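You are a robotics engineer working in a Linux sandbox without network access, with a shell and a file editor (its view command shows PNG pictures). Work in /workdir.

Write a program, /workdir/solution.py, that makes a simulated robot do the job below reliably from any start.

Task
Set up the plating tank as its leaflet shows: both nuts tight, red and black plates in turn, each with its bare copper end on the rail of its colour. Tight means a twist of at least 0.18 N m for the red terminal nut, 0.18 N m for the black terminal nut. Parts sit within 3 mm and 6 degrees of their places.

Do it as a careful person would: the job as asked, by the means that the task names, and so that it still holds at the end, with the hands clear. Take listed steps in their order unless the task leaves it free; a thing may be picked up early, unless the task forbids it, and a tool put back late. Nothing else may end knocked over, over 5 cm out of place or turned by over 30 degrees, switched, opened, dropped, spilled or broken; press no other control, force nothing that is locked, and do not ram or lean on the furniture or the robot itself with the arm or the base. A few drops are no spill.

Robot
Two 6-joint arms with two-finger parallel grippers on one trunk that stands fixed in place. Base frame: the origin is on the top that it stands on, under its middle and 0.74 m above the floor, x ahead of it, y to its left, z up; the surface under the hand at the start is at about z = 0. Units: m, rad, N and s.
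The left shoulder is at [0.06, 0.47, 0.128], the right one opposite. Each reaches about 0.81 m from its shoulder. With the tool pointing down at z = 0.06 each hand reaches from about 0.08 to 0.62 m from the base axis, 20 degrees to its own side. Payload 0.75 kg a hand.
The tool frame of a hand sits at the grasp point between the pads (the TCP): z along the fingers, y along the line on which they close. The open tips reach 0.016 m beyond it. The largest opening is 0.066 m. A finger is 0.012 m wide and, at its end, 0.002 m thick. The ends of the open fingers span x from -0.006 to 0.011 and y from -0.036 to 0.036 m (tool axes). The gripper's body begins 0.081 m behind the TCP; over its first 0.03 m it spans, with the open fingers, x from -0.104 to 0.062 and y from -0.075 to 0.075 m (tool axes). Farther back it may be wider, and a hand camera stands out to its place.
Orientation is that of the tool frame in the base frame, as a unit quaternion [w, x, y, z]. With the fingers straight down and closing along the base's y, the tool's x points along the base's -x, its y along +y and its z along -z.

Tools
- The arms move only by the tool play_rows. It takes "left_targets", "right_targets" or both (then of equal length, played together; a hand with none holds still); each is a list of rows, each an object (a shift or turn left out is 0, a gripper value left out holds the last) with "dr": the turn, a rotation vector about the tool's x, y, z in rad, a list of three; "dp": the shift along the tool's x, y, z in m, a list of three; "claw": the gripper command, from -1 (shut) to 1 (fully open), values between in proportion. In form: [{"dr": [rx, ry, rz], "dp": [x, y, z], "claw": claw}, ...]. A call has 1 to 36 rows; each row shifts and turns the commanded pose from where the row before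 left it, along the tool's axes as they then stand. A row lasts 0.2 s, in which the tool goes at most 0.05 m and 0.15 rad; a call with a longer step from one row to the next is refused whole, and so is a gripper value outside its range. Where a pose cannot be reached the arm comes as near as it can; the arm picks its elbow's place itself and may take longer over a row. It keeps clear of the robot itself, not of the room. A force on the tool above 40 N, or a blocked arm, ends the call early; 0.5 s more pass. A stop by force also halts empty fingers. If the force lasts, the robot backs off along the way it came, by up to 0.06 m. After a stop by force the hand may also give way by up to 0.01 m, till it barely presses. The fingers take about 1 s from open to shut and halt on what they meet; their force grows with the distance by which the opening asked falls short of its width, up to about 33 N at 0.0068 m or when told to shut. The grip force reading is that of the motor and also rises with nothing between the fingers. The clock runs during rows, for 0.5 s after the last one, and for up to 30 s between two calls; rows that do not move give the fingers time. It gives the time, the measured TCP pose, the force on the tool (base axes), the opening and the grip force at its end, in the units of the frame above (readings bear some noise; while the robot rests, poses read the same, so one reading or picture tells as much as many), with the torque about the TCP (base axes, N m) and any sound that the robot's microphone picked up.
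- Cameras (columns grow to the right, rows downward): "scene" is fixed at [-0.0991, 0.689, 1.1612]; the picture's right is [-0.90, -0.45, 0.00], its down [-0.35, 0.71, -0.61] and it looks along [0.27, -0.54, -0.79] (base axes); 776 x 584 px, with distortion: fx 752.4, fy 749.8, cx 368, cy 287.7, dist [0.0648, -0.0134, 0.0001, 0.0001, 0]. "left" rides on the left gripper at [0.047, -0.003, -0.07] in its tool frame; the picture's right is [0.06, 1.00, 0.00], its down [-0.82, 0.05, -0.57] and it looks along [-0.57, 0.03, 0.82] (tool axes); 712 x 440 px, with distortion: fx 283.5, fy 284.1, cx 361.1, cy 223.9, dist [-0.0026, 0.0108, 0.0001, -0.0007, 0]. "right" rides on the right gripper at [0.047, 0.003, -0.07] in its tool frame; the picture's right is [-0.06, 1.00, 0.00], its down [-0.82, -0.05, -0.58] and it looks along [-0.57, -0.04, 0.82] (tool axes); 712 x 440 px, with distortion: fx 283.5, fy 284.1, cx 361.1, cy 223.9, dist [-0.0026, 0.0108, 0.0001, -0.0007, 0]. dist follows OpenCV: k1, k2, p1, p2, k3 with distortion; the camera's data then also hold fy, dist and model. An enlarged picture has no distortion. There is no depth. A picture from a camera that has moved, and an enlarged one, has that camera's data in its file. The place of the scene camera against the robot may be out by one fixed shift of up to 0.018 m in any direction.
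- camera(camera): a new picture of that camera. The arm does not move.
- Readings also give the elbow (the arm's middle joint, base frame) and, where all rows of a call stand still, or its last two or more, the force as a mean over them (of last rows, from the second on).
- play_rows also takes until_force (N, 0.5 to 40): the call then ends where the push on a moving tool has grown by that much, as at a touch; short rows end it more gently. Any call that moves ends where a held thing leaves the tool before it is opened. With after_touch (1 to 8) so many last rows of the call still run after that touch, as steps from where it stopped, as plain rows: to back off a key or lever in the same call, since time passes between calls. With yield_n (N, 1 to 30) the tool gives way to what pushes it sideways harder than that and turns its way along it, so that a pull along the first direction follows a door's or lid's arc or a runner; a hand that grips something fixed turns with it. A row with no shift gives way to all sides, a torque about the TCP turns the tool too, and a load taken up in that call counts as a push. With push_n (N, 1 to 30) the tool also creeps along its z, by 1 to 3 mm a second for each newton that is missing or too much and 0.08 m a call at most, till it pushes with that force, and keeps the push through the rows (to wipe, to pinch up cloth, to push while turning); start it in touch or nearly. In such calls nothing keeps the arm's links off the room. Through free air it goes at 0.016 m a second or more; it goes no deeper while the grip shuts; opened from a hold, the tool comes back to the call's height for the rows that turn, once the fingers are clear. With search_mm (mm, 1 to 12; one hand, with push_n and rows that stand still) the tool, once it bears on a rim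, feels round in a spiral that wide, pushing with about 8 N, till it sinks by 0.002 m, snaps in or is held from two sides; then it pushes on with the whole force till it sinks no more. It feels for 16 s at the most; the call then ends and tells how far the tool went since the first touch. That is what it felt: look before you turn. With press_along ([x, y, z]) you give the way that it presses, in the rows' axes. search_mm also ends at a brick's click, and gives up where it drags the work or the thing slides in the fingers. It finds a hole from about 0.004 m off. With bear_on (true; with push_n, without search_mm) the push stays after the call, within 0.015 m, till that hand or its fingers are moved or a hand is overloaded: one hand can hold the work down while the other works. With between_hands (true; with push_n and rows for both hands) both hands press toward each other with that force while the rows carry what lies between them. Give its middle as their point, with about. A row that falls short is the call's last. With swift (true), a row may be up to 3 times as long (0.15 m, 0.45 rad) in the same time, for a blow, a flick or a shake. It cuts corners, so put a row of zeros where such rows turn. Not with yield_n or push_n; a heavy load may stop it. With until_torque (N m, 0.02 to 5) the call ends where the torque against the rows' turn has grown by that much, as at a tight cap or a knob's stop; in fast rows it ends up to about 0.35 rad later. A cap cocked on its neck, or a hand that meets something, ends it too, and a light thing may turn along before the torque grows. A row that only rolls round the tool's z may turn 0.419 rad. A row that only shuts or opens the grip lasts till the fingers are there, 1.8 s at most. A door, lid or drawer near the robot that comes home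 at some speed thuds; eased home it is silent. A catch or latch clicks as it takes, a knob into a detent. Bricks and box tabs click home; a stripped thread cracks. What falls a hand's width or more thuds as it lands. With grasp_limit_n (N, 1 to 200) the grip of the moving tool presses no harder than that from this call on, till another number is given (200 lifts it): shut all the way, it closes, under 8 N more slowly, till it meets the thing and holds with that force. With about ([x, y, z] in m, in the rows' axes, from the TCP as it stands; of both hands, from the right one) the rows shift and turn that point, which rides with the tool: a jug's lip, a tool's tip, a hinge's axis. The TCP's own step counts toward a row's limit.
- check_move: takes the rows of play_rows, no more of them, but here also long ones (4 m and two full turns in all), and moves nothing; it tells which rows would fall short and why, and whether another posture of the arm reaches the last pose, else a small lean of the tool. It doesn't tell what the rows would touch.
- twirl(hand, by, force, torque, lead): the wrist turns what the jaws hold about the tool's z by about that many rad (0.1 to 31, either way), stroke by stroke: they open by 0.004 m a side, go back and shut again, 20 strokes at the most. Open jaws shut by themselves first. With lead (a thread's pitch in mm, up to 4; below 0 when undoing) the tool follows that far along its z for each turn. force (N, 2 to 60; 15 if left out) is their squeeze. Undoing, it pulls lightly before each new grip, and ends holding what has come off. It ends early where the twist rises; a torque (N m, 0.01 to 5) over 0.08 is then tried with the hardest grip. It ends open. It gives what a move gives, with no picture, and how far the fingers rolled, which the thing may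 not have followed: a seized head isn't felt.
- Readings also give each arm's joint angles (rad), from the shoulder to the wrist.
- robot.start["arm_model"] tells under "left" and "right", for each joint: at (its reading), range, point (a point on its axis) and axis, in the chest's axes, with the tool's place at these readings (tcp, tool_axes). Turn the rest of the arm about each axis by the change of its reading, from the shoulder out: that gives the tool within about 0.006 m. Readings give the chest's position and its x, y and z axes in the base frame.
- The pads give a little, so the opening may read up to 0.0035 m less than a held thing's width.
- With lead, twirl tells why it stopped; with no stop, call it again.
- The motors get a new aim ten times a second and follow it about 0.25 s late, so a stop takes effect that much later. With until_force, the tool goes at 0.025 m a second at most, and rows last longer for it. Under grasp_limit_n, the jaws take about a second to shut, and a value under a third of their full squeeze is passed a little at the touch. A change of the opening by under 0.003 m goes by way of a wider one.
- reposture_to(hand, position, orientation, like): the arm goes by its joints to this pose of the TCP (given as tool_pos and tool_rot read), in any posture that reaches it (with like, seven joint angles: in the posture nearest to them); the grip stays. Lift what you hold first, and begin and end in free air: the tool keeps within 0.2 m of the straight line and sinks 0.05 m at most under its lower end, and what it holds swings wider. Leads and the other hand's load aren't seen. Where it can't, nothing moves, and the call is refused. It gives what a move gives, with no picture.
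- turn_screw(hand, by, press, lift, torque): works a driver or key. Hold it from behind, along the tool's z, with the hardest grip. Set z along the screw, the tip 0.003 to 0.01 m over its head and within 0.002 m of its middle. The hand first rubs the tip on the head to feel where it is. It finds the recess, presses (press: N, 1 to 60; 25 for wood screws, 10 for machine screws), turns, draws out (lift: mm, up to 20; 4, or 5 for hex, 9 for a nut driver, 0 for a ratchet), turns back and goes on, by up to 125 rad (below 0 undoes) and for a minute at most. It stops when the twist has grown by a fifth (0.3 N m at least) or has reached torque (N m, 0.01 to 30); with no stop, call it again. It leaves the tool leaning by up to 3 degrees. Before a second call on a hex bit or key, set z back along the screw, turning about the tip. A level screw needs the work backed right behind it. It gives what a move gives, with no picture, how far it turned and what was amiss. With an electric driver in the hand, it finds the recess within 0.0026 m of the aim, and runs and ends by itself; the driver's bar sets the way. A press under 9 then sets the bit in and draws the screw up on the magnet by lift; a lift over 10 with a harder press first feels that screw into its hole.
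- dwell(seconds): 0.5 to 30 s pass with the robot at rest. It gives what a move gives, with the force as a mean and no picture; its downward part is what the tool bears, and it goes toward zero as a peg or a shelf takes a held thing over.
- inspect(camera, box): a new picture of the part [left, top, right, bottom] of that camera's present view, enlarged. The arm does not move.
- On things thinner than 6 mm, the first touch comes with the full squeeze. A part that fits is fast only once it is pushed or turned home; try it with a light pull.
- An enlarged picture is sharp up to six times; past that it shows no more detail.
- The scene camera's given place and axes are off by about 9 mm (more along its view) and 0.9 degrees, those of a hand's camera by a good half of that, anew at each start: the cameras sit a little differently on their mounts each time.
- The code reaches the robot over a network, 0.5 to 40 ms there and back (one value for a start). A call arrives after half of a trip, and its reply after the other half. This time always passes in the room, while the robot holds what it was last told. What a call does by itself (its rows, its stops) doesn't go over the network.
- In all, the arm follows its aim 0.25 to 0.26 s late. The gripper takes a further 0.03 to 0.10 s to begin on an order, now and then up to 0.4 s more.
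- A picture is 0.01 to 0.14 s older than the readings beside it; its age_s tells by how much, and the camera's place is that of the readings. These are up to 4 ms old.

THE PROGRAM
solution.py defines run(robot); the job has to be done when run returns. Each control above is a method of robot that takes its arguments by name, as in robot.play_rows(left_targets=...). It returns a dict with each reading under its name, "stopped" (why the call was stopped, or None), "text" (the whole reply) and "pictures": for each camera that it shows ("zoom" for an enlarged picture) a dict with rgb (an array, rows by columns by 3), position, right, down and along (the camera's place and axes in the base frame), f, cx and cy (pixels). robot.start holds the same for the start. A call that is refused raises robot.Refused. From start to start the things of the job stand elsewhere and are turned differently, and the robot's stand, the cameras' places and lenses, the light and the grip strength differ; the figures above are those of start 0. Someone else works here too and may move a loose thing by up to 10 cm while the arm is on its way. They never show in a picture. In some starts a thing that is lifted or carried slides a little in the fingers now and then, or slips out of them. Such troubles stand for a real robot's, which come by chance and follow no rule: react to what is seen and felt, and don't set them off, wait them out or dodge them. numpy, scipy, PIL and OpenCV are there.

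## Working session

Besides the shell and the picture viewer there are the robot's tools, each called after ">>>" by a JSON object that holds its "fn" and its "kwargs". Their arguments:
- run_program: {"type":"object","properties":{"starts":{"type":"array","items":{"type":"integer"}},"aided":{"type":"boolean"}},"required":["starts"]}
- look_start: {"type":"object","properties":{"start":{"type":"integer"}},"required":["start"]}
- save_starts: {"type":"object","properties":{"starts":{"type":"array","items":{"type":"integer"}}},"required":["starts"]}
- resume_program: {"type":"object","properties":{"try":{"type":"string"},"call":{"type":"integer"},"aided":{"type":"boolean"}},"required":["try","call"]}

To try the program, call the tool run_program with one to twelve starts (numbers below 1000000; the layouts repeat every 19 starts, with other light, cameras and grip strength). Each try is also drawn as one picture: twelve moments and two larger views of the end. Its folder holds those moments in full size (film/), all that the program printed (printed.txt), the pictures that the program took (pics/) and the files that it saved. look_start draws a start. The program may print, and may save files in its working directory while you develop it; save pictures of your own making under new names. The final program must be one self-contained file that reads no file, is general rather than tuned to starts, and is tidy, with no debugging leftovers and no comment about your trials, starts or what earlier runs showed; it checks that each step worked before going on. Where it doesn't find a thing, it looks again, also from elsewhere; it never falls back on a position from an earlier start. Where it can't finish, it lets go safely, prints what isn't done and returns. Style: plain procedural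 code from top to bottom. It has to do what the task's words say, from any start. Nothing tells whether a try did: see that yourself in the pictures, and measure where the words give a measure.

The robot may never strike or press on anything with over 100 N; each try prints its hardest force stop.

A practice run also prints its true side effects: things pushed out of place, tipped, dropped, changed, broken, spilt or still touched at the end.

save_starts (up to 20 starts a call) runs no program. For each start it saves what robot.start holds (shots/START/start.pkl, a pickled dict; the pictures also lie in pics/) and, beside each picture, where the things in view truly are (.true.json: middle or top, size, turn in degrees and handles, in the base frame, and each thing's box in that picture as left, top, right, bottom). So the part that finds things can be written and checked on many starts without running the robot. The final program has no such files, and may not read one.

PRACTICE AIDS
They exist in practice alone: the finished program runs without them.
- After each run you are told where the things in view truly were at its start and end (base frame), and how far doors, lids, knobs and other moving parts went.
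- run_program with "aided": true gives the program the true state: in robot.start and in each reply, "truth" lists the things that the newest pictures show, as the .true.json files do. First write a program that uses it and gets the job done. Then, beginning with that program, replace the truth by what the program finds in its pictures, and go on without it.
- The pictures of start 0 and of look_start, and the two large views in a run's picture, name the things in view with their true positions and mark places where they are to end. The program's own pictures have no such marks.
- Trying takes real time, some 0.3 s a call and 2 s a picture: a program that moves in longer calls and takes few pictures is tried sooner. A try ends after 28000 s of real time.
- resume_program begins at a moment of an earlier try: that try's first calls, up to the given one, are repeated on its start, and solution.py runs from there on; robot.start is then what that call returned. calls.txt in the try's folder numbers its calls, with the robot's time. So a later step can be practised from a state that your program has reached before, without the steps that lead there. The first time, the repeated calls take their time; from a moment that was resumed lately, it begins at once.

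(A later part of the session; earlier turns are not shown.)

```bash
cd /workdir && cat src/a_head.py src/b_shapes.py src/c_kin.py
```

```text
"""Sets up the plating tank as its leaflet shows.

The parts are found with the two hand cameras by fitting solid models to the edges in the pictures. One Kalman
filter holds the parts' poses together with the errors of the arms and the camera mounts, so every look also
calibrates the robot. Each part is then picked, looked at in the fingers, lowered into its place and checked.
"""
from types import SimpleNamespace as Record

import cv2
import numpy as np
from numpy.linalg import inv, norm
from scipy.optimize import linear_sum_assignment
from scipy.spatial import ConvexHull
from scipy.spatial.transform import Rotation

MM = 0.001
DEG = np.pi / 180
UP = np.array([0.0, 0.0, 1.0])

world = Record()


class Trouble(Exception):
    """A step did not go as planned."""


def changed(record, **fields):
    return Record(**{**vars(record), **fields})


# ---------------------------------------------------------------- geometry

def pose(position=(0, 0, 0), rotation=np.eye(3)):
    matrix = np.eye(4)
    matrix[:3, :3] = rotation
    matrix[:3, 3] = position
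    return matrix


def rot_x(angle):
    c, s = np.cos(angle), np.sin(angle)
    return np.array([[1, 0, 0], [0, c, -s], [0, s, c]])


def rot_y(angle):
    c, s = np.cos(angle), np.sin(angle)
    return np.array([[c, 0, s], [0, 1, 0], [-s, 0, c]])


def rot_z(angle):
    c, s = np.cos(angle), np.sin(angle)
    return np.array([[c, -s, 0], [s, c, 0], [0, 0, 1]])


def skew(v):
    return np.array([[0, -v[2], v[1]], [v[2], 0, -v[0]], [-v[1], v[0], 0]])


def twist(x):
    """The pose of a shift x[:3] and a rotation vector x[3:]."""
    return pose(x[:3], cv2.Rodrigues(np.array(x[3:], float))[0])


def between(a, b):
    """The shift and rotation vector that lead from pose a to pose b, in a's axes."""
    step = inv(a) @ b
    r = step[:3, :3]
    axis = np.array([r[2, 1] - r[1, 2], r[0, 2] - r[2, 0], r[1, 0] - r[0, 1]]) / 2
    angle = np.arctan2(norm(axis), (np.trace(r) - 1) / 2)
    return np.r_[step[:3, 3], axis / np.sinc(angle / np.pi) if angle < 3 else cv2.Rodrigues(r)[0][:, 0]]


def adjoint(matrix):
    """Carries a small shift and turn from a pose's own axes into its parent's."""
    r = matrix[:3, :3]
    return np.block([[r, skew(matrix[:3, 3]) @ r], [np.zeros((3, 3)), r]])


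def apply(matrix, points):
    return np.asarray(points) @ matrix[:3, :3].T + matrix[:3, 3]


def raised(matrix, height):
    return pose(UP * height) @ matrix


def tilt_of(matrix):
    return np.arccos(np.clip(matrix[2, 2], -1, 1))


def spread(shift_mm, turn_deg):
    """The covariance of a pose from its standard deviations."""
    return np.diag(np.r_[np.ones(3) * shift_mm * MM, np.ones(3) * turn_deg * DEG] ** 2)


# ---------------------------------------------------------------- shapes (mm)

# Mean and width of log(red / green), log(green / blue) and log brightness of each surface.
TONES = {
    'red': (1.0, 0.19, 5.05, 0.2, 0.14, 0.5),
    'copper': (0.53, 0.58, 4.95, 0.13, 0.17, 0.55),
    'orange': (0.65, 0.97, 5.3, 0.13, 0.25, 0.4),
    'yellow': (0.2, 1.45, 5.3, 0.12, 0.4, 0.4),
    'green': (-0.68, 0.52, 4.75, 0.22, 0.14, 0.45),
    'blue': (-0.34, -0.42, 4.8, 0.15, 0.1, 0.45),
    'black': (0.06, 0.11, 3.95, 0.085, 0.09, 0.5),
    'ivory': (0.05, 0.12, 5.1, 0.08, 0.11, 0.55),
    'grey': (0.03, 0.08, 4.65, 0.08, 0.08, 0.33),
    'white': (0.05, 0.12, 5.35, 0.08, 0.11, 0.33),
    'steel': (0, 0, 4.8, 0.2, 0.2, 1.2),
    'dot': (0, 0, 4.5, 9, 9, 9),
    'pit': (0, 0, 4.5, 9, 9, 9),
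    'hole': (0, 0, 4.5, 9, 9, 9),
    'blind': (0, 0, 4.5, 9, 9, 9),
}
COLOUR = {name: index for index, name in enumerate(TONES)}
TONE_TABLE = np.array(list(TONES.values()), 'f4')


def box(x0, x1, y0, y1, z0, z1):
    return [(x, y, z) for x in (x0, x1) for y in (y0, y1) for z in (z0, z1)]


def ring(radius, z, count, x=0, y=0):
    return [(x + radius * np.cos(a), y + radius * np.sin(a), z) for a in np.arange(count) * 2 * np.pi / count]


def lathe(x, y, profile, count=20):
    return [point for radius, z in profile for point in ring(radius, z, count, x, y)]


def hole(x, y, radius, z, look='hole'):
    return look, lathe(x, y, [(radius, z - 0.05), (radius, z + 0.05)], 20 if radius > 2 else 6)


def make_shape(solids, marks=(), step=3):
    """A model of convex solids, each (colour, corners), with points along their edges.

    The marks, each (colour, points, wanted), say where a picture should and should not show a colour.
    """
    shape, rows = Record(solids=[], source=solids), []
    for index, (colour, corners) in enumerate(solids):
        corners = np.array(corners, float) * MM
        hull = ConvexHull(corners)
        normals = hull.equations[:, :3]
        shape.solids.append(Record(colour=COLOUR[colour], corners=corners,
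                                   planes=np.unique(hull.equations.round(6), axis=0)))
        for face, triangle in enumerate(hull.simplices):
            for corner, other in enumerate(hull.neighbors[face]):
                a, b = corners[np.delete(triangle, corner)]
                length = norm(b - a)
                if other > face and normals[face] @ normals[other] < 0.99999 and length > 0.4 * MM:
                    count = max(1, round(length / MM / step))
                    rows += [[*(a + (b - a) * (k + 0.5) / count), *(b - a) / length, *normals[face], *normals[other],
                              length / count, index, COLOUR[colour]] for k in range(count)]
    rows = np.array(rows)
    shape.points, shape.along, shape.side_a, shape.side_b = np.split(rows[:, :12], 4, axis=1)
    shape.length, shape.solid, shape.colour = rows[:, 12], rows[:, 13].astype(int), rows[:, 14].astype(int)
    shape.corners = np.vstack([solid.corners for solid in shape.solids])
    shape.middles = np.array([solid.corners.mean(0) for solid in shape.solids])[shape.solid]
    shape.marks = [(COLOUR[colour], np.array(points, 'f4') * MM, wanted) for colour, points, wanted in marks]
    return shape


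def tank_shape(parts=()):
    """Origin: the middle of the rim's top; +x: the end with two holes and the nuts; +y: the red side."""
    solids = [hole(-107, 0, 7.7, 0), hole(107, 18, 5.7, 0), hole(107, -18, 3.7, 0),
              ('ivory', box(-130, 130, -62, 62, -95.5, -81.5))]
    solids += [('blind' if colour == 'grey' else colour, apply(part.pose, np.array(corners) * MM) / MM)
               for part in parts for colour, corners in part.shape.source if colour != 'dot']
    for s, colour in ((1, 'red'), (-1, 'black')):
        solids += [('grey', box(-124, 124, s * 40, s * 60, -7, 0)), ('grey', box(s * 96, s * 124, -40, 40, -15.6, 0)),
                   (colour, box(-90, 90, s * 45.3, s * 60.3, -0.05, 0.1)), (colour, box(-90, 90, s * 60.1, s * 60.3, -7.1, 0))]
        solids += [('steel', lathe(x, s * 50, [(3, 0), (3, 7.2), (1.75, 12.4)], 12)) for x in (-104, 104)]
    xs = (12, -81, -60, -36, -12, 36, 60, 81)
    marks = [('red', [(x, 53, 0) for x in xs], True), ('black', [(x, -53, 0) for x in xs], True),
             ('red', [(-97, 56, 0), (97, 56, 0)], False), ('red', [(x, y, 0) for x in xs[1::2] for y in (40, 66)], False)]
    return make_shape(solids, marks)


def sparger_shape():
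    """Origin: the middle of the pipe ring's underside; the riser stands at -x."""
    solids = [('grey', lathe(-88, 0, [(5, 8), (5, 95.2)], 16)), ('blue', lathe(-88, 0, [(7, 95.2), (7, 120), (5.6, 122)]))]
    for s in (1, -1):
        solids += [('grey', [(z, x, y) for x, y, z in lathe(s * 32, 5, [(5, -92), (5, 92)], 16)]),
                   ('grey', [(x, z, y) for x, y, z in lathe(s * 88, 5, [(5, -36), (5, 36)], 16)])]
        solids += [hole(x, s * 32, 1.2, 10, 'dot') for x in range(-72, 73, 16)]
    xs = (-70, -35, 0, 35, 70)
    marks = [('blue', [(-88, 0, 117), (-88, 0, 102)], True),
             ('grey', [(x, y, 5) for x in xs for y in (-32, 32)] + [(88, -15, 5), (88, 15, 5)], True),
             ('grey', [(x, y, 5) for x in xs[1:] for y in (-46, -18, 18, 46)], False)]
    return make_shape(solids, marks)


def rail_shape(colour):
    """Origin: the middle of the underside; x along the rail."""
    solids = [('copper', box(-113.8, 113.8, -6.75, 6.75, 0, 5)), hole(-104, 0, 3.75, 5), hole(104, 0, 3.75, 5)]
    for s in (1, -1):
        for x in (0, 24, 48, 72):
            profile = [(x + 4.6, 5), (x + 4.6, 10), (x + 6.75, 13)]
            profile += [(x + 19.4, 5), (x + 19.4, 10), (x + 17.25, 13)] if x < 72 else [(85.9, 5), (84.6, 13)]
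            solids.append((colour, [(s * x, y, z) for x, z in profile for y in (-6.8, 6.8)]))
    marks = [(colour, [(x, 0, 10) for x in (12, -12, 36, -36, 60, -60, 81, -81)], True),
             ('copper', [(x, 0, 4) for x in (0, 24, -24, 48, -48, 72, -72)], True),
             ('copper', [(x, 0, 4) for x in (-110.5, -95, 95, 110.5)], True),
             ('copper', [(-120, 0, 4), (120, 0, 4)], False)]
    return make_shape(solids, marks)


def nut_shape(colour):
    """Origin: the middle of the boss's underside."""
    solids = [(colour, lathe(0, 0, [(11.8, 6), (12.8, 7), (12.8, 15.8), (11.8, 16.8)], 24)),
              (colour, lathe(0, 0, [(6.8, 0), (6.8, 6)])), hole(0, 0, 3.3, 16.8, 'pit'), hole(0, 0, 3.3, 0, 'pit')]
    marks = [(colour, [(7, 0, 11.5)] + ring(10, 11.5, 12)[k::3] + ring(6.5, 11.5, 6)[k::3], True) for k in range(3)]
    return make_shape(solids, marks + [(colour, ring(19, 11.5, 8), False)])


def plate_shape(colour):
    """Origin: the middle of the bar's underside; +x: the bare copper end."""
    tab = box(-15.8, 15.8, -3.05, 3.05, 7.1, 26.5) + box(-14.9, 14.9, -3.95, 3.95, 7.1, 26.5)
    solids = [('copper', box(-30.5, 62, -3.85, 3.85, 0, 7.1)), ('white', box(-62, -30.5, -3.85, 3.85, 0, 7.1)),
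              (colour, tab + box(-14, 14, -2.15, 2.15, 7.1, 27.4)),
              ('steel', box(-38, 38, -1.1, 1.1, -63, 0) + box(-34, 34, -1.1, 1.1, -69, 0))]
    marks = [(colour, [(x, 0, 22) for x in (0, -12, 12)], True), ('copper', [(x, 0, 4) for x in (28, 43, 58)], True),
             ('white', [(x, 0, 4) for x in (-36, -47, -58)], True), ('copper', [(68, 0, 4), (-36, 0, 4)], False)]
    return make_shape(solids, marks)


def probe_shape(colour, cap, stem):
    """Origin: the tip."""
    solids = [(colour, lathe(0, 0, [(cap, 60), (cap, 87.7), (cap - 1.5, 90)])),
              ('steel', lathe(0, 0, [(stem - 1.35, 0), (stem, 2), (stem, 60)], 16))]
    marks = [(colour, [(0, 0, 86), (0, 0, 65)] + ring(cap - 3, 76, 4), True), (colour, ring(cap + 9, 76, 6), False)]
    return make_shape(solids, marks)


def leaflet_shape():
    """Origin: the middle of the lower edge; z up the board, which faces -x."""
    paper = [(0, y, 4) for y in (0, -180, -90, 90, 180)] + [(0, y, z) for y in (190, 75, -66, -204) for z in (50, 130)]
    drawings = [(0, y, z) for y in (-85, -135, -185) for z in (28, 66)] + [(0, y, 62) for y in (-25, 0, 25)]
    beside = [(-10, y, -10) for y in (0, -180, -90, 90, 180)] + [(0, y, z) for y in (-225, 225) for z in (20, 70)]
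    return make_shape([('white', box(0, 1, -210, 210, 0, 300))],
                      [('white', paper, True), ('white', drawings, False), ('white', beside, False)], step=6)


def finger_solids(opening, tip=(-1.6, 8.4)):
    """The fingers in the tool frame at an opening in mm, each as its wedge and the bulge behind it."""
    wedge = box(*tip, 0, 1.75, 15.9, 15.9) + box(-18.8, 17.8, 4.8, 22.5, -31.6, -31.6)
    bulge = [(x, y, z) for x, z in ((17, -29.5), (24, -37), (28, -48), (24, -57), (-20, -30), (-32, -52), (-25, -77),
                                    (15, -77)) for y in (3, 42)]
    return [(colour, [(x, s * (y + opening / 2), z) for x, y, z in part])
            for s in (1, -1) for colour, part in (('black', wedge), ('blind', bulge))]


# ---------------------------------------------------------------- arm kinematics

LOWEST = np.array([-2.0, -1.2, 0.30, -2.2, 0.25, -3.0])
HIGHEST = np.array([2.0, 1.2, 2.9, 2.2, 2.15, 3.0])
UPPER_ARM = np.array([0.0595, 0, 0.3])
FOREARM = 0.3
HAND = 0.1998


def chain(arm, q):
    """The nominal tool pose at joint angles q, and its motion (shift at the origin, turn) for each joint."""
    s = -arm.side
    waist = rot_z(s * q[0])
    upper = waist @ rot_y(q[1])
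    elbow = arm.shoulder + upper @ UPPER_ARM
    fore = upper @ rot_y(q[2]) @ rot_z(s * q[3])
    wrist = elbow + fore[:, 2] * FOREARM
    hand = fore @ rot_y(q[4]) @ rot_z(s * q[5])
    axes = np.array([s * UP, waist[:, 1], waist[:, 1], s * fore[:, 2], fore[:, 1], s * hand[:, 2]])
    points = np.array([arm.shoulder, arm.shoulder, elbow, wrist, wrist, wrist])
    return pose(wrist + hand[:, 2] * HAND, hand), np.c_[np.cross(points, axes), axes].T


def nominal_joints(arm, tool):
    """The joint angles of a nominal tool pose, or None beyond the arm's length."""
    s = -arm.side
    wrist = tool[:3, 3] - HAND * tool[:3, 2] - arm.shoulder
    upper, crook = norm(UPPER_ARM), np.arctan2(UPPER_ARM[0], UPPER_ARM[2])
    cosine = (wrist @ wrist - upper ** 2 - FOREARM ** 2) / (2 * upper * FOREARM)
    if abs(cosine) > 1:
        return None
    waist, bend = np.arctan2(wrist[1], wrist[0]), np.arccos(cosine)
    pitch = np.arctan2(norm(wrist[:2]), wrist[2]) - np.arctan2(FOREARM * np.sin(bend), upper + FOREARM * cosine)
    w = (rot_z(waist) @ rot_y(pitch + bend)).T @ tool[:3, :3]
    return np.array([s * waist, pitch - crook, bend + crook, s * np.arctan2(w[1, 2], w[0, 2]),
                     np.arccos(np.clip(w[2, 2], -1, 1)), s * np.arctan2(w[2, 1], -w[2, 0])])


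def tool_pose(arm, q=None):
    """Where the tool truly is at the joint readings q (by default the present ones)."""
    return arm.base @ chain(arm, (arm.q if q is None else q) + arm.offset)[0]


def joints(arm, tool, margin=0.0):
    """The joint readings at which the tool truly has this pose, or None if it is out of reach."""
    q = nominal_joints(arm, inv(arm.base) @ tool)
    if q is None:
        return None
    q = q - arm.offset
    return q if (q > LOWEST + margin).all() and (q < HIGHEST - margin).all() else None


def pointing(yaw, lean=0.0):
    """Fingers down, with the camera on the side of the yaw and the tips leaning toward that side."""
    return rot_z(yaw) @ rot_y(-lean) @ np.diag([1.0, -1.0, -1.0])
```

```bash
cd /workdir && export OMP_NUM_THREADS=1 OPENBLAS_NUM_THREADS=1; (python t30.py runs/029_start17{2,3,5,9} runs/029_start18{0,1} > v/o1.txt 2>&1 &) ; python t30.py runs/029_start18{2,3,4,6,7,9} > v/o2.txt 2>&1; sleep 20; cat v/o1.txt v/o2.txt
```

```text
172 [] 18s
173 [] 23s
175 ['red plate 2 3mm 0deg', 'red plate 3 4mm 1deg', 'red plate 4 4mm 1deg', 'black plate 1 4mm 0deg', 'black plate 2 4mm 1deg', 'black plate 3 4mm 0deg', 'red rail 3mm 4deg', 'black rail 3mm 0deg', 'leaflet 14mm 0deg', 'black nut 4mm 0deg'] 22s
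179 [] 23s
180 [] 16s
181 [] 19s
182 [] 21s
183 ['red nut 3mm 0deg'] 17s
184 ['leaflet 213mm 9deg'] 21s
186 ['leaflet 3mm 0deg'] 28s
187 [] 23s
189 [] 18s
```

```bash
cd /workdir && cat src/d_vision.py
```

```text
# ---------------------------------------------------------------- pictures

NEAR_BOX = [118, 0, 594, 294]
WIDE_BOX = [0, 0, 712, 440]


def take_view(arm, crop=WIDE_BOX):
    picture = world.robot.inspect(camera=arm.name, box=crop)['pictures']['zoom']
    return Record(arm=arm, q=arm.q, image=picture['rgb'].astype('f4'), size=np.array(picture['rgb'].shape[1::-1]),
                  f=picture['f'], centre=np.array([picture['cx'], picture['cy']]), maps={},
                  fingers=make_shape(finger_solids(arm.opening / MM), step=2))


def camera_pose(view):
    return tool_pose(view.arm, view.q) @ view.arm.eye


def pixels(view, points):
    return points[..., :2] / np.maximum(points[..., 2:], 0.005) * view.f + view.centre


def likeness(rgb, colour):
    """How well pixels match the colours with these indices, from 0 to 1."""
    level = np.log(rgb + 8)
    red, green, blue = level[..., 0], level[..., 1], level[..., 2]
    tone, total = TONE_TABLE[colour], 0
    for k, value in enumerate((red - green, green - blue, np.maximum(np.maximum(red, green), blue))):
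        total = total + np.maximum(abs(value - tone[..., k]) / tone[..., k + 3] - 0.7, 0) ** 2
    return np.exp(-0.5 * total)


def colour_map(view, colour):
    """The likeness of a colour all over a picture; -1 on the fingers and on the border."""
    if colour not in view.maps:
        smooth = cv2.GaussianBlur(view.image, (0, 0), 0.7)
        found = likeness(smooth, colour)
        if colour == COLOUR['grey']:
            # In dim light the tray is as grey as the sparger on it, which is still the darker of the two.
            level = np.log(smooth.max(2) + 8)
            usual = cv2.GaussianBlur(level * found, (0, 0), 12) / (cv2.GaussianBlur(found, (0, 0), 12) + 1e-6)
            found = found * (1 - np.tanh((level - usual - 0.03) / 0.06)) / 2
        found = cv2.GaussianBlur(found, (0, 0), 0.8)
        for solid in view.fingers.solids:
            corners = pixels(view, apply(inv(view.arm.eye), solid.corners)).round().astype('i4')
            cv2.fillConvexPoly(found, cv2.convexHull(corners), -1)
        view.maps[colour] = cv2.rectangle(found, (0, 0), tuple(view.size - 1), -1)
    return view.maps[colour]


def first_hits(shape, placed, rays):
    """For rays from the camera (z = 1): the depth and the index of the first solid of a shape that they meet."""
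    depth, index = np.full(len(rays), np.inf), np.full(len(rays), -1)
    origin, x, y = inv(placed)[:3, 3], rays[:, 0], rays[:, 1]
    for k, solid in enumerate(shape.solids):
        corners = apply(placed, solid.corners)
        flat = corners[:, :2] / np.maximum(corners[:, 2:], 1e-4)
        low, high = flat.min(0), flat.max(0)
        near = np.flatnonzero((x >= low[0]) & (x <= high[0]) & (y >= low[1]) & (y <= high[1]))
        if len(near):
            slope = rays[near] @ (placed[:3, :3] @ solid.planes[:, :3].T) + 1e-12
            cut = -(solid.planes[:, :3] @ origin + solid.planes[:, 3]) / slope
            enter, leave = np.where(slope < 0, cut, 0).max(1), np.where(slope > 0, cut, np.inf).min(1)
            hit = (enter < leave) & (enter < depth[near])
            depth[near[hit]], index[near[hit]] = enter[hit], k
    return depth, index


def scenery(view, but=None):
    """The fingers and the known things that are not in a thing's own model: each (shape, pose in the camera's frame)."""
    to_camera = inv(camera_pose(view))
    return [(view.fingers, inv(view.arm.eye))] + [
        (thing.shape, inv(view.arm.eye) @ thing.pose if thing.hand is view.arm else to_camera @ world_pose(thing))
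        for thing in known_things() if thing is not but and not (thing.done and but is world.tank)]


def outline(view, shape, placed, others):
    """The visible edge points of a shape: indices, normals in the picture, lengths as seen and the colours beyond."""
    sight = shape.points - inv(placed)[:3, 3]
    index = np.flatnonzero(((shape.side_a * sight).sum(1) * (shape.side_b * sight).sum(1) < 0)
                           & (shape.colour != COLOUR['blind']))
    points = apply(placed, shape.points[index])
    uv = pixels(view, points)
    inside = (points[:, 2] > 0.01) & (uv > 4).all(1) & (uv < view.size - 5).all(1)
    index, points = index[inside], points[inside]
    normal = np.cross(shape.along[index], sight[index])
    length = shape.length[index] * norm(normal, axis=1) / norm(sight[index], axis=1)
    normal *= np.sign((normal * (shape.side_a + shape.side_b)[index]).sum(1))[:, None]
    normal = (normal @ placed[:3, :3].T)[:, :2]
    normal /= norm(normal, axis=1)[:, None] + 1e-12
    gap = np.c_[normal, np.zeros(len(index))] * 1.5 / view.f
    rays = np.vstack([points / points[:, 2:] - gap, points / points[:, 2:] + gap])
    depth, own = first_hits(shape, placed, rays)
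    colour = np.array([solid.colour for solid in shape.solids] + [-1])[own]
    for other, there in others:
        other_depth, hit = first_hits(other, there, rays)
        nearer = other_depth < depth - 1.0 * MM
        depth[nearer], own[nearer] = other_depth[nearer], -1
        colours = np.array([COLOUR['blind'] if other is view.fingers else solid.colour for solid in other.solids])
        colour[nearer] = colours[hit[nearer]]
    # Steel mirrors what is close behind it, and so shows no edge against that.
    n, clearance = len(index), np.where(shape.colour[index] == COLOUR['steel'], 25 * MM, -4 * MM)
    beyond = colour[n:]
    keep = ((own[:n] == shape.solid[index]) & (beyond != shape.colour[index]) & (beyond != COLOUR['blind'])
            & ((depth[n:] > points[:, 2] + clearance) | (own[n:] >= 0)))
    return index[keep], normal[keep], length[keep], beyond[keep]


def find_edges(view, uv, normal, inner, outer, reach):
    """For each outline point: the offset along its normal to the likeliest edge, and that edge's score."""
    steps = np.arange(-reach - 2, reach + 2.1)
    line = uv[:, None] + normal[:, None] * steps[:, None]
    tangent = (normal[:, ::-1] * [1, -1])[:, None]
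    profile = sum(cv2.remap(view.image, (line + tangent * side).astype('f4'), None, cv2.INTER_LINEAR,
                            borderMode=cv2.BORDER_REPLICATE) for side in (-1.5, 0, 1.5)) / 3
    slope = norm(profile[:, 2:] - profile[:, :-2], axis=2)
    before, here, after = slope[:, :-2], slope[:, 1:-1], slope[:, 2:]
    inner, outer = inner[:, None], outer[:, None]
    beyond = np.where(outer >= 0, likeness(profile[:, 4:], outer), 1)
    beyond *= np.where(inner < COLOUR['grey'], 1 - 0.7 * likeness(profile[:, 4:], inner), 1)
    beyond *= (inner != COLOUR['pit']) | (profile[:, :-4].sum(2) < 0.8 * profile[:, 4:].sum(2))
    gain = np.clip(90 / profile.mean((1, 2), keepdims=True), 1, 2)
    own = np.maximum(likeness(profile[:, :-4], inner), likeness(profile[:, :-4] * gain, inner))
    score = here / (here + 25 / gain[:, 0]) * own * (0.15 * (inner != COLOUR['pit']) + 0.85 * beyond)
    score *= ((here >= before) & (here > after) & (here > 7)) * np.exp(-0.7 * (steps[2:-2] / reach) ** 2)
    best = np.arange(len(uv)), score.argmax(1)
    curve = before[best] - 2 * here[best] + after[best] - 1e-6
    return steps[2:-2][best[1]] + np.clip(0.5 * (before[best] - after[best]) / curve, -0.5, 0.5), score[best]


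def find_dots(view, uv, reach):
    """For each of these places: the way to the likeliest small dark spot, and that spot's score."""
    if 'dots' not in view.maps:
        down, right = np.gradient(cv2.GaussianBlur(np.log(view.image.sum(2) + 24), (0, 0), 1.0))
        (yy, xy), xx = np.gradient(down), np.gradient(right, axis=1)
        view.maps['dots'] = np.maximum(xx + yy - np.hypot(xx - yy, 2 * xy), 0)
    ways = np.mgrid[-reach:reach + 0.1:0.5, -reach:reach + 0.1:0.5].reshape(2, -1).T
    found = cv2.remap(view.maps['dots'], (uv[:, None] + ways).astype('f4'), None, cv2.INTER_CUBIC)
    found *= np.exp(-0.7 * (ways ** 2).sum(1) / reach ** 2)
    top = found.max(1, keepdims=True)
    weights = np.maximum(found - 0.6 * top, 1e-9) * (norm(ways - ways[found.argmax(1), None], axis=2) < 2)
    return weights @ ways / weights.sum(1, keepdims=True), 6 * top[:, 0]


def fit_shape(view, shape, start, expected, covariance, others, reaches=(9, 5, 3, 3)):
    """Fits a shape's pose in the camera's frame to a picture, given a prior; tells how much of the outline agrees."""
    placed, prior = start, inv(covariance)
    for turn, reach in enumerate(reaches):
        if turn % 2 == 0:
            index, normal, length, beyond = outline(view, shape, placed, others)
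            points = shape.points[index]
            if len(index) < 8:
                return Record(placed=placed, quality=0.0, seen=0.0, support=0.0, shown=0.0, snug=0.0, surprise=0.0)
        uv = pixels(view, apply(placed, points))
        offset, score = find_edges(view, uv, normal, shape.colour[index], beyond, reach)
        dots = shape.colour[index] == COLOUR['dot']
        if dots.any():
            ways, score[dots] = find_dots(view, pixels(view, apply(placed, shape.middles[index[dots]])), reach)
            offset[dots] = (ways * normal[dots]).sum(1)
        target = uv + normal * offset[:, None]
        trust = np.minimum(score / 0.3, 1) * (score > 0.04) * np.minimum(length / (3 * MM), 1) * (1 + 7 * dots)
        for step in range(5):
            there = apply(placed, points)
            miss = ((target - pixels(view, there)) * normal).sum(1)
            pull = np.c_[normal, -(normal * there[:, :2]).sum(1) / there[:, 2]] * view.f / there[:, 2:] @ placed[:3, :3]
            jacobian = np.c_[pull, np.cross(points, pull)]
            weight = trust / (1 + (miss / max(0.7, reach / 2 * 0.7 ** step)) ** 2) ** 2
            information = jacobian.T @ (jacobian * weight[:, None])
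            gradient = jacobian.T @ (weight * miss) - prior @ between(expected, placed)
            placed = placed @ twist(np.linalg.solve(information + prior, gradient))
    agrees = (abs(miss) < np.maximum(1.2, 0.55 * MM * view.f / there[:, 2])) & (score > 0.08)
    snug = np.average(np.exp(-miss ** 2) * agrees, weights=length * (shape.colour[index] != COLOUR['steel']) + 1e-9)
    support = (length * (1 + 3 * dots))[agrees].sum()
    length = length * ((shape.colour[index] < COLOUR['steel']) + 4 * dots * agrees)
    delta = between(expected, placed)
    return Record(placed=placed, information=information, delta=delta, surprise=delta @ prior @ delta, snug=snug, support=support,
                  quality=length[agrees].sum() / (length.sum() + 1e-9), seen=length[agrees].sum(), shown=length.sum(), uv=pixels(view, there), ok=agrees, index=index, miss=miss, mm=there[:, 2] / view.f / MM, score=score, beyond=beyond)


def mark_scores(view, marks, rotations, positions):
    """How well colour marks agree with a picture, for arrays of poses in the camera's frame."""
    total = 1
    for colour, points, wanted in marks:
        there = (points @ np.swapaxes(rotations, -1, -2).astype('f4')) + positions[..., None, :].astype('f4')
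        scale = np.float32(view.f) / np.maximum(there[..., 2], 0.005)
        u, v = (np.clip(there[..., k] * scale + np.float32(view.centre[k] + 0.5), 0, view.size[k] - 1).astype('i4')
                for k in (0, 1))
        value = colour_map(view, colour)[v, u]
        agreement = np.where(value < 0, 0.4, value if wanted else 1 - value).mean(-1)
        total = total * (0.05 + 0.95 * agreement if wanted else 0.25 + 0.75 * agreement)
    return total


# ---------------------------------------------------------------- the filter

ARM_STATES = 18


def known_things():
    return [thing for thing in world.things if thing.pose is not None and not (thing.seated and world.tank.pose is None)]


def world_pose(thing):
    if thing.hand:
        return tool_pose(thing.hand) @ thing.pose
    return world.tank.pose @ thing.pose if thing.seated else thing.pose


def set_pose(thing, matrix, covariance, hand=None, seated=False):
    """Starts a thing's estimate anew: in the base frame, in the frame of the hand that holds it, or in the tank's."""
    thing.pose, thing.hand, thing.seated = matrix, hand, seated
    world.covariance[thing.slot, :] = 0
    world.covariance[:, thing.slot] = 0
    world.covariance[thing.slot, thing.slot] = covariance


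def loosen(thing, covariance):
    world.covariance[thing.slot, thing.slot] += covariance


def expect(view, thing):
    """A thing's pose in the camera's frame, and its Jacobian over the filter's state. No thing: the fingers."""
    arm = view.arm
    jacobian = np.zeros((6, len(world.covariance)))
    if thing is None:
        placed = inv(arm.eye)
    elif thing.hand is arm:
        placed = inv(arm.eye) @ thing.pose
    else:
        placed = inv(camera_pose(view)) @ world_pose(thing)
        to_thing = -adjoint(inv(world_pose(thing)) @ arm.base)
        jacobian[:, arm.first:arm.first + 6] = to_thing @ chain(arm, view.q + arm.offset)[1]
        jacobian[:, arm.first + 6:arm.first + 12] = to_thing @ adjoint(pose(arm.shoulder))
        if thing.seated:
            jacobian[:, world.tank.slot] = adjoint(inv(thing.pose))
    jacobian[:, arm.first + 12:arm.first + 18] = -adjoint(inv(placed))
    if thing is not None:
        jacobian[:, thing.slot] = np.eye(6)
    doubt, distance = jacobian @ world.covariance @ jacobian.T, norm(placed[:3, 3])
    return placed, jacobian, doubt + 0.01 * np.diag(np.diag(doubt)) + spread(0.15 + 6 * distance ** 2, 0.05 + 0.5 * distance)


def absorb(fit, jacobian, covariance):
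    """Takes a fit into the filter."""
    link = world.covariance @ jacobian.T
    change = link @ np.linalg.solve(covariance, fit.delta)
    gain = fit.information @ inv(np.eye(6) + covariance @ fit.information)
    world.covariance -= link @ (gain + gain.T) @ link.T / 2
    for arm in world.arms:
        offset, base, eye = change[arm.first:arm.first + ARM_STATES].reshape(3, 6)
        arm.offset = arm.offset + offset
        arm.base = arm.base @ pose(arm.shoulder) @ twist(base) @ pose(-arm.shoulder)
        arm.eye = arm.eye @ twist(eye)
    for thing in world.things:
        if thing.pose is not None:
            thing.pose = thing.pose @ twist(change[thing.slot])
```

```bash
cd /workdir && cat src/e_find.py src/g_setup.py
```

```text
# ---------------------------------------------------------------- finding things

# The plates' rack and the probes' holder (mm): how far they go on past the last part, half their width, their height.
STANDS = {'plate': (22, 52, 80), 'probe': (24, 18, 45)}
CELL = 5 * MM
CELLS = np.stack(np.meshgrid(np.arange(0, 0.66, CELL), np.arange(-0.6, 0.6, CELL), 0.0, indexing='ij'), -1)[:, :, 0]


def climb(view, shape, start, covariance, rounds=(1, 0.6, 0.3, 0.15), count=150):
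    """Shifts and turns a pose at random, within a covariance, toward a better mark score."""
    root, best, top = np.linalg.cholesky(covariance), start, 0
    for scale in rounds:
        steps = world.random.standard_normal((count, 6)) @ root.T * scale
        steps[0] = 0
        turn = np.cross(np.eye(3), steps[:, None, 3:])
        scores = mark_scores(view, shape.marks, best[:3, :3] @ (np.eye(3) + turn + turn @ turn / 2), apply(best, steps[:, :3]))
        best, top = best @ twist(steps[scores.argmax()]), scores.max()
    return best, top


def measure(view, thing, tries=0):
    """Fits a thing near where it is expected; tries adds wider searches within its uncertainty."""
    shape = view.fingers if thing is None else thing.model
    expected, jacobian, covariance = expect(view, thing)
    others = [] if thing is None else scenery(view, thing)
    best = fit_shape(view, shape, expected, expected, covariance, others)
    shown = best.shown
    for attempt in range(tries):
        if best.quality > 0.9:
            break
        if shape.marks and attempt % 2:
            start, reaches = climb(view, shape, expected, covariance, count=400)[0], (14, 9, 5, 3, 3)
        else:
            start = expected @ twist(np.linalg.cholesky(covariance) @ world.random.standard_normal(6) * (attempt > 0))
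            reaches = (25, 18, 12, 8, 5, 3, 3) if thing else (60, 40, 25, 14, 9, 5, 3)
        fit = fit_shape(view, shape, start, expected, covariance, others, reaches)
        if merit(fit) > 1.03 * merit(best):
            best = fit
    best.jacobian, best.covariance, best.shown = jacobian, covariance, shown
    return best


def merit(fit):
    return fit.quality * fit.support * (fit.surprise < 30)


def credible(fit, thing):
    return fit.quality > thing.least_quality and fit.seen > thing.least_seen and fit.surprise < 30


def own_colour(view, thing, placed):
    """How well a picture shows a thing's chief colour where a pose in the camera's frame puts it; 0.4 out of view."""
    return mark_scores(view, thing.shape.marks[:1], placed[:3, :3], placed[:3, 3])


def misled(view, thing, fit):
    """Whether a poor fit has caught on the wrong edges: the thing's colour is missing, or it lies farther along."""
    if not thing.grasps or thing.hand or fit.quality > 0.8 or (thing.seated and thing.kind == 'probe'):
        return False
    shifts = np.arange(-100, 101, 4) * MM
    scores = mark_scores(view, thing.shape.marks, fit.placed[:3, :3], apply(fit.placed, shifts[:, None] * [1, 0, 0]))
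    gain = scores.max() / scores[abs(shifts) < 5 * MM].max()
    return (own_colour(view, thing, fit.placed) < 0.2
            or (thing.kind in ('sparger', 'rail') and gain > 1.8 + 1.2 * thing.seated + 0.3 * thing.failures))


def track(view, thing, tries=0):
    """Updates a thing from a picture if it shows there as expected."""
    fit = measure(view, thing, tries)
    if fit.seen: DEBUG("track", thing.name, view.arm.name, fit.quality, fit.seen, fit.surprise, (fit.delta*1000).round(), (np.sqrt(np.diag(fit.covariance))*1000).round())
    found = credible(fit, thing) and not misled(view, thing, fit)
    if found:
        absorb(fit, fit.jacobian, fit.covariance)
    return found


def calibrate_eye(views):
    """Finds the camera's place on the hand from the fingers, which stay dark while the background changes."""
    view = changed(views[0], image=np.max([view.image for view in views], axis=0))
    fit = measure(view, None, tries=25)
    if fit.quality < 0.75:
        raise Trouble(f'the {view.arm.name} camera does not show its fingers')
    absorb(fit, fit.jacobian, fit.covariance)


def guesses(view, thing, rest):
    """Poses (score, base frame) in a rest at which the thing's marks match a picture."""
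    shape, camera = thing.shape, camera_pose(view)
    colour, anchor = shape.marks[0][0], rest.rotation @ shape.marks[0][1][0]
    height = rest.level + rest.height + anchor[2]
    step = max(2, round(thing.grain * view.f / (camera[2, 3] - height)))
    uv = np.argwhere(colour_map(view, colour)[::step, ::step] > 0.35)[:, ::-1] * step
    rays = np.c_[(uv - view.centre) / view.f, np.ones(len(uv))]
    sight = rays @ camera[:3, :3].T
    depth = (height - camera[2, 3]) / np.minimum(sight[:, 2], -1e-6)
    spots = camera[:3, 3] + sight * depth[:, None]
    keep = (spots[:, 0] > -0.02) & (spots[:, 0] < 0.72) & (abs(spots[:, 1]) < 0.8) & (depth > 0)
    if rest.level:
        keep &= (abs(apply(inv(world.tank.pose), spots)[:, :2]) < [0.135, 0.07]).all(1)
    stands = [(stand, inv(camera) @ there) for kind, stand, there in world.stands if kind != thing.kind]
    for other, there in scenery(view, thing) + stands:
        other_depth, hit = first_hits(other, there, rays)
        keep &= (hit < 0) | (other_depth > depth + (3 if rest.level else 12) * MM)
    spots = world.random.permutation(spots[keep])[:4000]
    if not len(spots):
        return []
    turns = np.array([rot_z(yaw * DEG) for yaw in rest.yaws])
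    to_camera = inv(camera)
    rotations = to_camera[:3, :3] @ turns @ rest.rotation
    scores = np.vstack([mark_scores(view, shape.marks, rotations, apply(to_camera, part[:, None] - turns @ anchor))
                        for part in np.array_split(spots, 1 + len(spots) * len(turns) // 20000)])
    found = []
    while len(found) < 8 and scores.max() > 0.06:
        spot, yaw = np.unravel_index(scores.argmax(), scores.shape)
        found.append((scores.max(), pose(spots[spot] - turns[yaw] @ anchor, turns[yaw] @ rest.rotation)))
        alike = turns[:, :, 0] @ turns[yaw, :, 0] > np.cos(25 * DEG)
        scores[np.ix_(norm(spots - spots[spot], axis=1) < 12 * MM, alike)] = 0
    return found


def upright_doubt(matrix, shift_mm, turn_deg):
    """The covariance of a pose from its standard deviations along and about the axes of its parent frame."""
    to_thing = adjoint(pose(rotation=matrix[:3, :3].T))
    return to_thing @ spread(shift_mm, turn_deg) @ to_thing.T


def rest_covariance(matrix, rest):
    return upright_doubt(matrix, [15, 15, rest.height_doubt], [rest.tilt_doubt, rest.tilt_doubt, 8])


def detect(views, thing, rests):
    """Searches pictures for a thing in any of these rests and starts its estimate at the best match."""
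    thing.pose, thing.hand, thing.seated, candidates, best = None, None, False, [], None
    for view in views:
        to_camera = inv(camera_pose(view))
        for rest in rests:
            for score, matrix in guesses(view, thing, rest):
                doubt = spread(2, 1) + rest_covariance(matrix, rest) / 4
                start, score = climb(view, thing.shape, to_camera @ matrix, doubt)
                candidates.append((score, view, rest, matrix, start))
    candidates.sort(key=lambda candidate: -candidate[0])
    for score, view, rest, matrix, start in candidates[:60 if len(rests) > 2 else 14]:
        if best and best[0] > 0.9 * score ** 0.3:
            break
        set_pose(thing, matrix, rest_covariance(matrix, rest))
        expected, jacobian, covariance = expect(view, thing)
        fit = fit_shape(view, thing.model, start, expected, covariance, scenery(view, thing))
        worth = fit.snug * rest.odds * score ** 0.3 * min(1, fit.seen / thing.least_seen / 2)
        DEBUG('cand', thing.name, score, tilt_of(matrix)/DEG, fit.snug, fit.quality, fit.seen, getattr(fit,'surprise',0), matrix[:3, 3])
        spot = (camera_pose(view) @ fit.placed)[:3, 3]
        taken = any(other is not thing and other.kind == thing.kind and norm(world_pose(other)[:3, 3] - spot) < 10 * MM
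                    for other in known_things())
        if credible(fit, thing) and not taken and (best is None or worth > best[0]):
            best = worth, view, rest, matrix, fit, jacobian, covariance
    thing.pose = None
    if best is None:
        return False
    worth, view, rest, matrix, fit, jacobian, covariance = best
    set_pose(thing, matrix, rest_covariance(matrix, rest))
    absorb(fit, jacobian, covariance)
    DEBUG('found', thing.name, worth, fit.quality, fit.seen)
    for other in views:
        if other is not view and thing.kind != 'leaflet':
            track(other, thing, tries=8 if thing is world.tank else 2)
    return True


def note_stands(kind):
    """Puts a box where the upright things of a kind stand in a row: the plates' rack or the probes' holder."""
    spots = np.array([thing.pose[:3, 3] for thing in world.things if thing.kind == kind and thing.pose is not None
                      and not thing.seated and thing.hand is None and tilt_of(thing.pose) < 15 * DEG])
    if len(spots) == sum(thing.kind == kind for thing in world.things):
        half_length, half_width, height = STANDS[kind]
        middle = spots.mean(0) * [1, 1, 0]
        along = np.linalg.svd((spots - middle)[:, :2])[2][0]
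        reach = (spots - middle)[:, :2] @ along / MM
        shape = make_shape([('white', box(reach.min() - half_length, reach.max() + half_length, -half_width, half_width,
                                          0, height))])
        world.stands = [stand for stand in world.stands if stand[0] != kind]
        world.stands.append((kind, shape, pose(middle, rot_z(np.arctan2(along[1], along[0])))))


def find_things(views):
    """Searches pictures for all things whose places are not known; one that has been lifted may lie on or in the tank."""
    for thing in world.things:
        rests = [rest for rest in thing.rests if not rest.fallen or thing.failures or thing.origin is not None]
        if thing.origin is not None:
            rests += [changed(rest, level=level, odds=0.9 * rest.odds) for rest in rests for level in (RIM, TANK_FLOOR)]
        if thing.pose is None and detect(views, thing, rests) and thing.kind in STANDS:
            note_stands(thing.kind)


def map_table(views):
    """Marks the cells of the table that have its own colour in at least one picture."""
    world.bare = np.zeros(CELLS.shape[:2], bool)
    for arm in world.arms:
        tints = []
        for view in (view for view in views if view.arm is arm):
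            uv = pixels(view, apply(inv(camera_pose(view)), CELLS)).astype('f4')
            level = np.log(cv2.remap(cv2.blur(view.image, (3, 3)), uv, None, cv2.INTER_LINEAR) + 8)
            shown = cv2.remap(colour_map(view, COLOUR['white']) + 1, uv, None, cv2.INTER_NEAREST) > 0.5
            tints.append(np.where(shown, level[..., 0] - level[..., 2], np.nan))
        world.bare |= (abs(np.array(tints) - np.nanpercentile(tints, 30)) < 0.09).any(0)


# ---------------------------------------------------------------- the things and the robot

RIM = 95.5 * MM
TANK_FLOOR = 14 * MM


def make_rest(height, yaws, rotation=np.eye(3), height_doubt=0.5, tilt_doubt=0.5, odds=1.0, fallen=False):
    """A way to lie: the origin's height (mm), the yaws to try, and how sure height (mm) and tilt (degrees) are.

    Ways in which only a fallen thing lies are tried when a thing has been looked for in vain, or has been lifted.
    """
    return Record(height=height * MM, yaws=yaws, rotation=rotation, height_doubt=height_doubt, tilt_doubt=tilt_doubt,
                  odds=odds, fallen=fallen, level=0)


def make_grasps(pinch, depth, floor, width, gap, yaws, cost=0.0, leans=range(-48, 49, 8), pad=2.5, final=True):
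    """Ways to pinch a point of a thing (mm), so far from the fingertips and with these no lower than the floor.

    Those that are not final serve only to bring the thing to where it can be taken better.
    """
    grasps = []
    for lean in leans:
        point = np.array(pinch, float)
        point[2] = max(point[2], floor + depth * np.cos(lean * DEG) + 8.5 * abs(np.sin(lean * DEG)))
        for yaw in yaws:
            rotation = pointing(yaw * DEG, lean * DEG)
            grasps.append(Record(tool=pose((point - rotation @ [pad, 0, 15.9 - depth]) * MM, rotation), pinch=point * MM,
                                 width=width * MM, opening=(width + 2 * gap) * MM, lean=lean, yaw=yaw, final=final,
                                 cost=cost + min((lean / 25) ** 2, 4)))
    return grasps


# For each kind, in mm: how far it must be lifted to come free; how far over its place it begins to enter, is lined up
# once more, and how far past it it is pressed; how much of its outline a picture must show; how finely it is sought.
LENGTHS = ('lift', 'entry', 'pause', 'past', 'least_seen', 'grain')
# Then the share of its outline that must fit, and the yaws at which it is the same.
KINDS = {
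    'tank': ((0, 0, 0, 0, 200, 6), 0.55, [0]),
    'leaflet': ((0, 0, 0, 0, 150, 10), 0.35, [0]),
    'sparger': ((45, 77, 8, 0.5, 200, 4), 0.45, [0]),
    'rail': ((30, 12.5, 0, 2.5, 150, 4), 0.55, [0, 180]),
    'nut': ((25, 2, 0, 3.5, 35, 3), 0.75, range(0, 360, 15)),
    'plate': ((90, 70, 14, 2, 85, 3.5), 0.4, [0]),
    'probe': ((55, 60, 0, 2, 30, 2), 0.55, range(0, 360, 15)),
}


def add_thing(name, kind, shape, rests, grasps=(), place=(0, 0, 0), yaw=0):
    """Lists a thing with its place (mm, degrees) in the tank's frame."""
    first, (lengths, least_quality, like_yaws) = 2 * ARM_STATES + 6 * len(world.things), KINDS[kind]
    thing = Record(name=name, kind=kind, shape=shape, model=shape, rests=rests, grasps=grasps, least_quality=least_quality,
                   turns=[pose(rotation=rot_z(like * DEG)) for like in like_yaws], round=len(like_yaws) > 2,
                   place=pose(np.array(place) * MM, rot_z(yaw * DEG)), slot=slice(first, first + 6),
                   pose=None, origin=None, hand=None, seated=False, arrived=False, done=False, failures=0, idle=[], turned=0,
                   **dict(zip(LENGTHS, np.array(lengths) * MM)))
    world.things.append(thing)
    return thing


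def make_things():
    """Lists the things in the order in which they are sought."""
    world.things, fine, coarse = [], range(0, 360, 4), range(0, 360, 15)
    world.tank = add_thing('tank', 'tank', tank_shape(), [make_rest(95.5, fine, height_doubt=0.3, tilt_doubt=0.1)])

    rests = [make_rest(83, fine, height_doubt=1, tilt_doubt=1.5)]
    rests += [make_rest(7, fine, rot_x(roll * DEG), 6, 6, fallen=True) for roll in (-88, 88)]
    grasps = (make_grasps((0, 0, 19), 8, 9, 7.9, 3.5, (0, 180), 0, range(-32, 49, 8))
              + make_grasps((0, 0, 19), 8, 9, 7.9, 3.5, (0, 180), 14, (-40, -48))
              + make_grasps((0, 0, 19), 8, 9.5, 31.6, 4, (90, 270), 0.5)
              + make_grasps((0, 0, 20), 2, 9.5, 31.6, 4, (90, 270), 12, (-56, -48, 48, 56)))
    for colour, yaw, xs in (('red', 90, (-72, -24, 24, 72)), ('black', -90, (-48, 0, 48))):
        shape = plate_shape(colour)
        for k, x in enumerate(xs):
            add_thing(f'{colour} plate {k + 1}', 'plate', shape, rests, grasps, (x, 0, 5), yaw)

    # Held across its length, the sparger has its ring in the camera's view.
    grasps = [grasp for yaw in coarse for grasp in make_grasps(
        (-88, 0, 109), 10, 98, 14, 5, [yaw], 3 * np.cos(yaw * DEG) ** 2, range(-16, 49, 8), final=abs(yaw % 180 - 90) < 40)]
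    grasps += make_grasps((-88, 0, 109), 6, 0, 14, 5, (90, 270), 0, np.r_[-112:-55:8, 56:113:8], final=False)
    rests = [make_rest(8, fine, height_doubt=4, tilt_doubt=2)]
    rests += [make_rest(40, fine, rot_x(roll * DEG), 5, 5, fallen=True) for roll in (-104, 104)]
    add_thing('sparger', 'sparger', sparger_shape(), rests, grasps, (0, 0, -79.5))

    rests = [make_rest(8, np.arange(0, 360, 2.4), height_doubt=8, tilt_doubt=5)]
    rests += [make_rest(13, np.arange(0, 360, 2.4), rot_x(90 * DEG), 8, 5, fallen=True)]
    grasps = [grasp for x in (12, -12, 36, -36) for grasp in make_grasps((x, 0, 9), 6, 2.5, 13.6, 4, (0, 180), (x / 30) ** 2)]
    grasps += make_grasps((0, 0, 9), 3, 6, 38.8, 2.3, (90, 270), 3, range(-16, 17, 8))
    grasps += make_grasps((0, 0, 9), 2, 2, 38.8, 2.3, (90, 270), 14, (-56, -48, -40, 40, 48, 56))
    for colour, y in (('red', 50), ('black', -50)):
        add_thing(f'{colour} rail', 'rail', rail_shape(colour), rests, grasps, (0, y, 0))

    for name, colour, cap, stem, x, y in (('heater', 'orange', 9.9, 7, -107, 0), ('probe', 'green', 7.9, 5, 107, 18),
                                          ('thermometer', 'yellow', 7.4, 3, 107, -18)):
        rests = [make_rest(8, [0], height_doubt=1, tilt_doubt=2), make_rest(cap, fine, rot_y(89 * DEG), 5, 5, fallen=True)]
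        # Leaning toward its own side, the camera looks along the stem and sees little of it.
        grasps = (make_grasps((0, 0, 79), 8, 65, 2 * cap, 4, coarse, 0, range(-48, 9, 8))
                  + make_grasps((0, 0, 79), 8, 65, 2 * cap, 4, coarse, 8, range(16, 49, 8))
                  + make_grasps((0, 0, 78), 3, 65, 2 * cap, 4, coarse, 6, (-56, -48)))
        add_thing(name, 'probe', probe_shape(colour, cap, stem), rests, grasps, (x, y, -60))

    world.leaflet = add_thing('leaflet', 'leaflet', leaflet_shape(), [make_rest(3, range(-30, 31, 3), rot_y(30 * DEG), 2, 1)])

    rests = [make_rest(3, [0], height_doubt=5), make_rest(6, range(0, 360, 30), rot_y(47 * DEG), 4, 6, 0.9),
             make_rest(15, range(0, 360, 30), rot_y(90 * DEG), 4, 5, 0.9), make_rest(3, [0], np.eye(3), 5, 5, 0.9),
             make_rest(20, [0], rot_y(180 * DEG), 5, 5, 0.8, fallen=True)]
    grasps = (make_grasps((0, 0, 14), 4, 10, 25.6, 4, coarse, 0, [0], pad=0)
              + make_grasps((0, 0, 14), 4, 9, 25.6, 4, coarse, 12, [-15, 15])
              + make_grasps((0, 0, 14), 4, 8, 25.6, 4, coarse, 16, [-22, 22])
              + make_grasps((0, 0, 11.4), 5, 2, 25.6, 4, coarse, 0.2, np.r_[-176:0:8, 8:177:8], final=False)
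              + make_grasps((0, 0, 15), 2.5, 10, 25.6, 3, range(0, 360, 5), 10, range(-24, 25, 4), final=False))
    for colour, y in (('red', 50), ('black', -50)):
        add_thing(f'{colour} nut', 'nut', nut_shape(colour), rests, grasps, (104, y, 11))


def make_arm(name, side, start):
    arm = Record(name=name, side=side, shoulder=np.array([0.06, 0.47 * side, 0.128]), first=ARM_STATES * (side < 0),
                 offset=np.zeros(6), base=np.eye(4), bias=np.zeros(6), held=None, synced=False)
    arm.q = np.delete(start['arm_model'][name]['at'], 2)
    arm.aim, arm.opening = arm.q.copy(), start[name + '_gripper_width']
    picture = start['pictures'][name]
    axes = np.array([picture['right'], picture['down'], picture['along']]).T
    arm.eye = inv(chain(arm, arm.q)[0]) @ pose(picture['position'], cv2.Rodrigues(cv2.Rodrigues(axes)[0])[0])
    arm.home = np.array([0, -0.3, 1.4, 0, 1.75, 0])
    return arm


def set_up(robot):
    world.robot, world.random, world.hands, world.bare, world.slots = robot, np.random.default_rng(0), {}, None, []
    world.arms = [make_arm('left', 1, robot.start), make_arm('right', -1, robot.start)]
    make_things()
    trunk = make_shape([('grey', lathe(0, 0, [(58, 0), (58, 70)])), ('grey', lathe(0, 0, [(30, 70), (30, 600)], 10))], step=10)
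    foot = make_shape([('grey', lathe(0, 0, [(100, 0), (100, 15), (60, 50), (60, 130)], 24))], step=10)
    world.stands = [('trunk', trunk, np.eye(4))] + [('foot', foot, pose(arm.shoulder * [1, 1, 0])) for arm in world.arms]
    doubt = np.r_[0.025, 0.02, 0.025, 0.045, 0.04, 0.04, [2 * MM] * 3, [0.25 * DEG] * 3, [4.5 * MM] * 3, [0.4 * DEG] * 3]
    world.covariance = np.diag(np.r_[doubt, doubt, np.zeros(6 * len(world.things))] ** 2)
```

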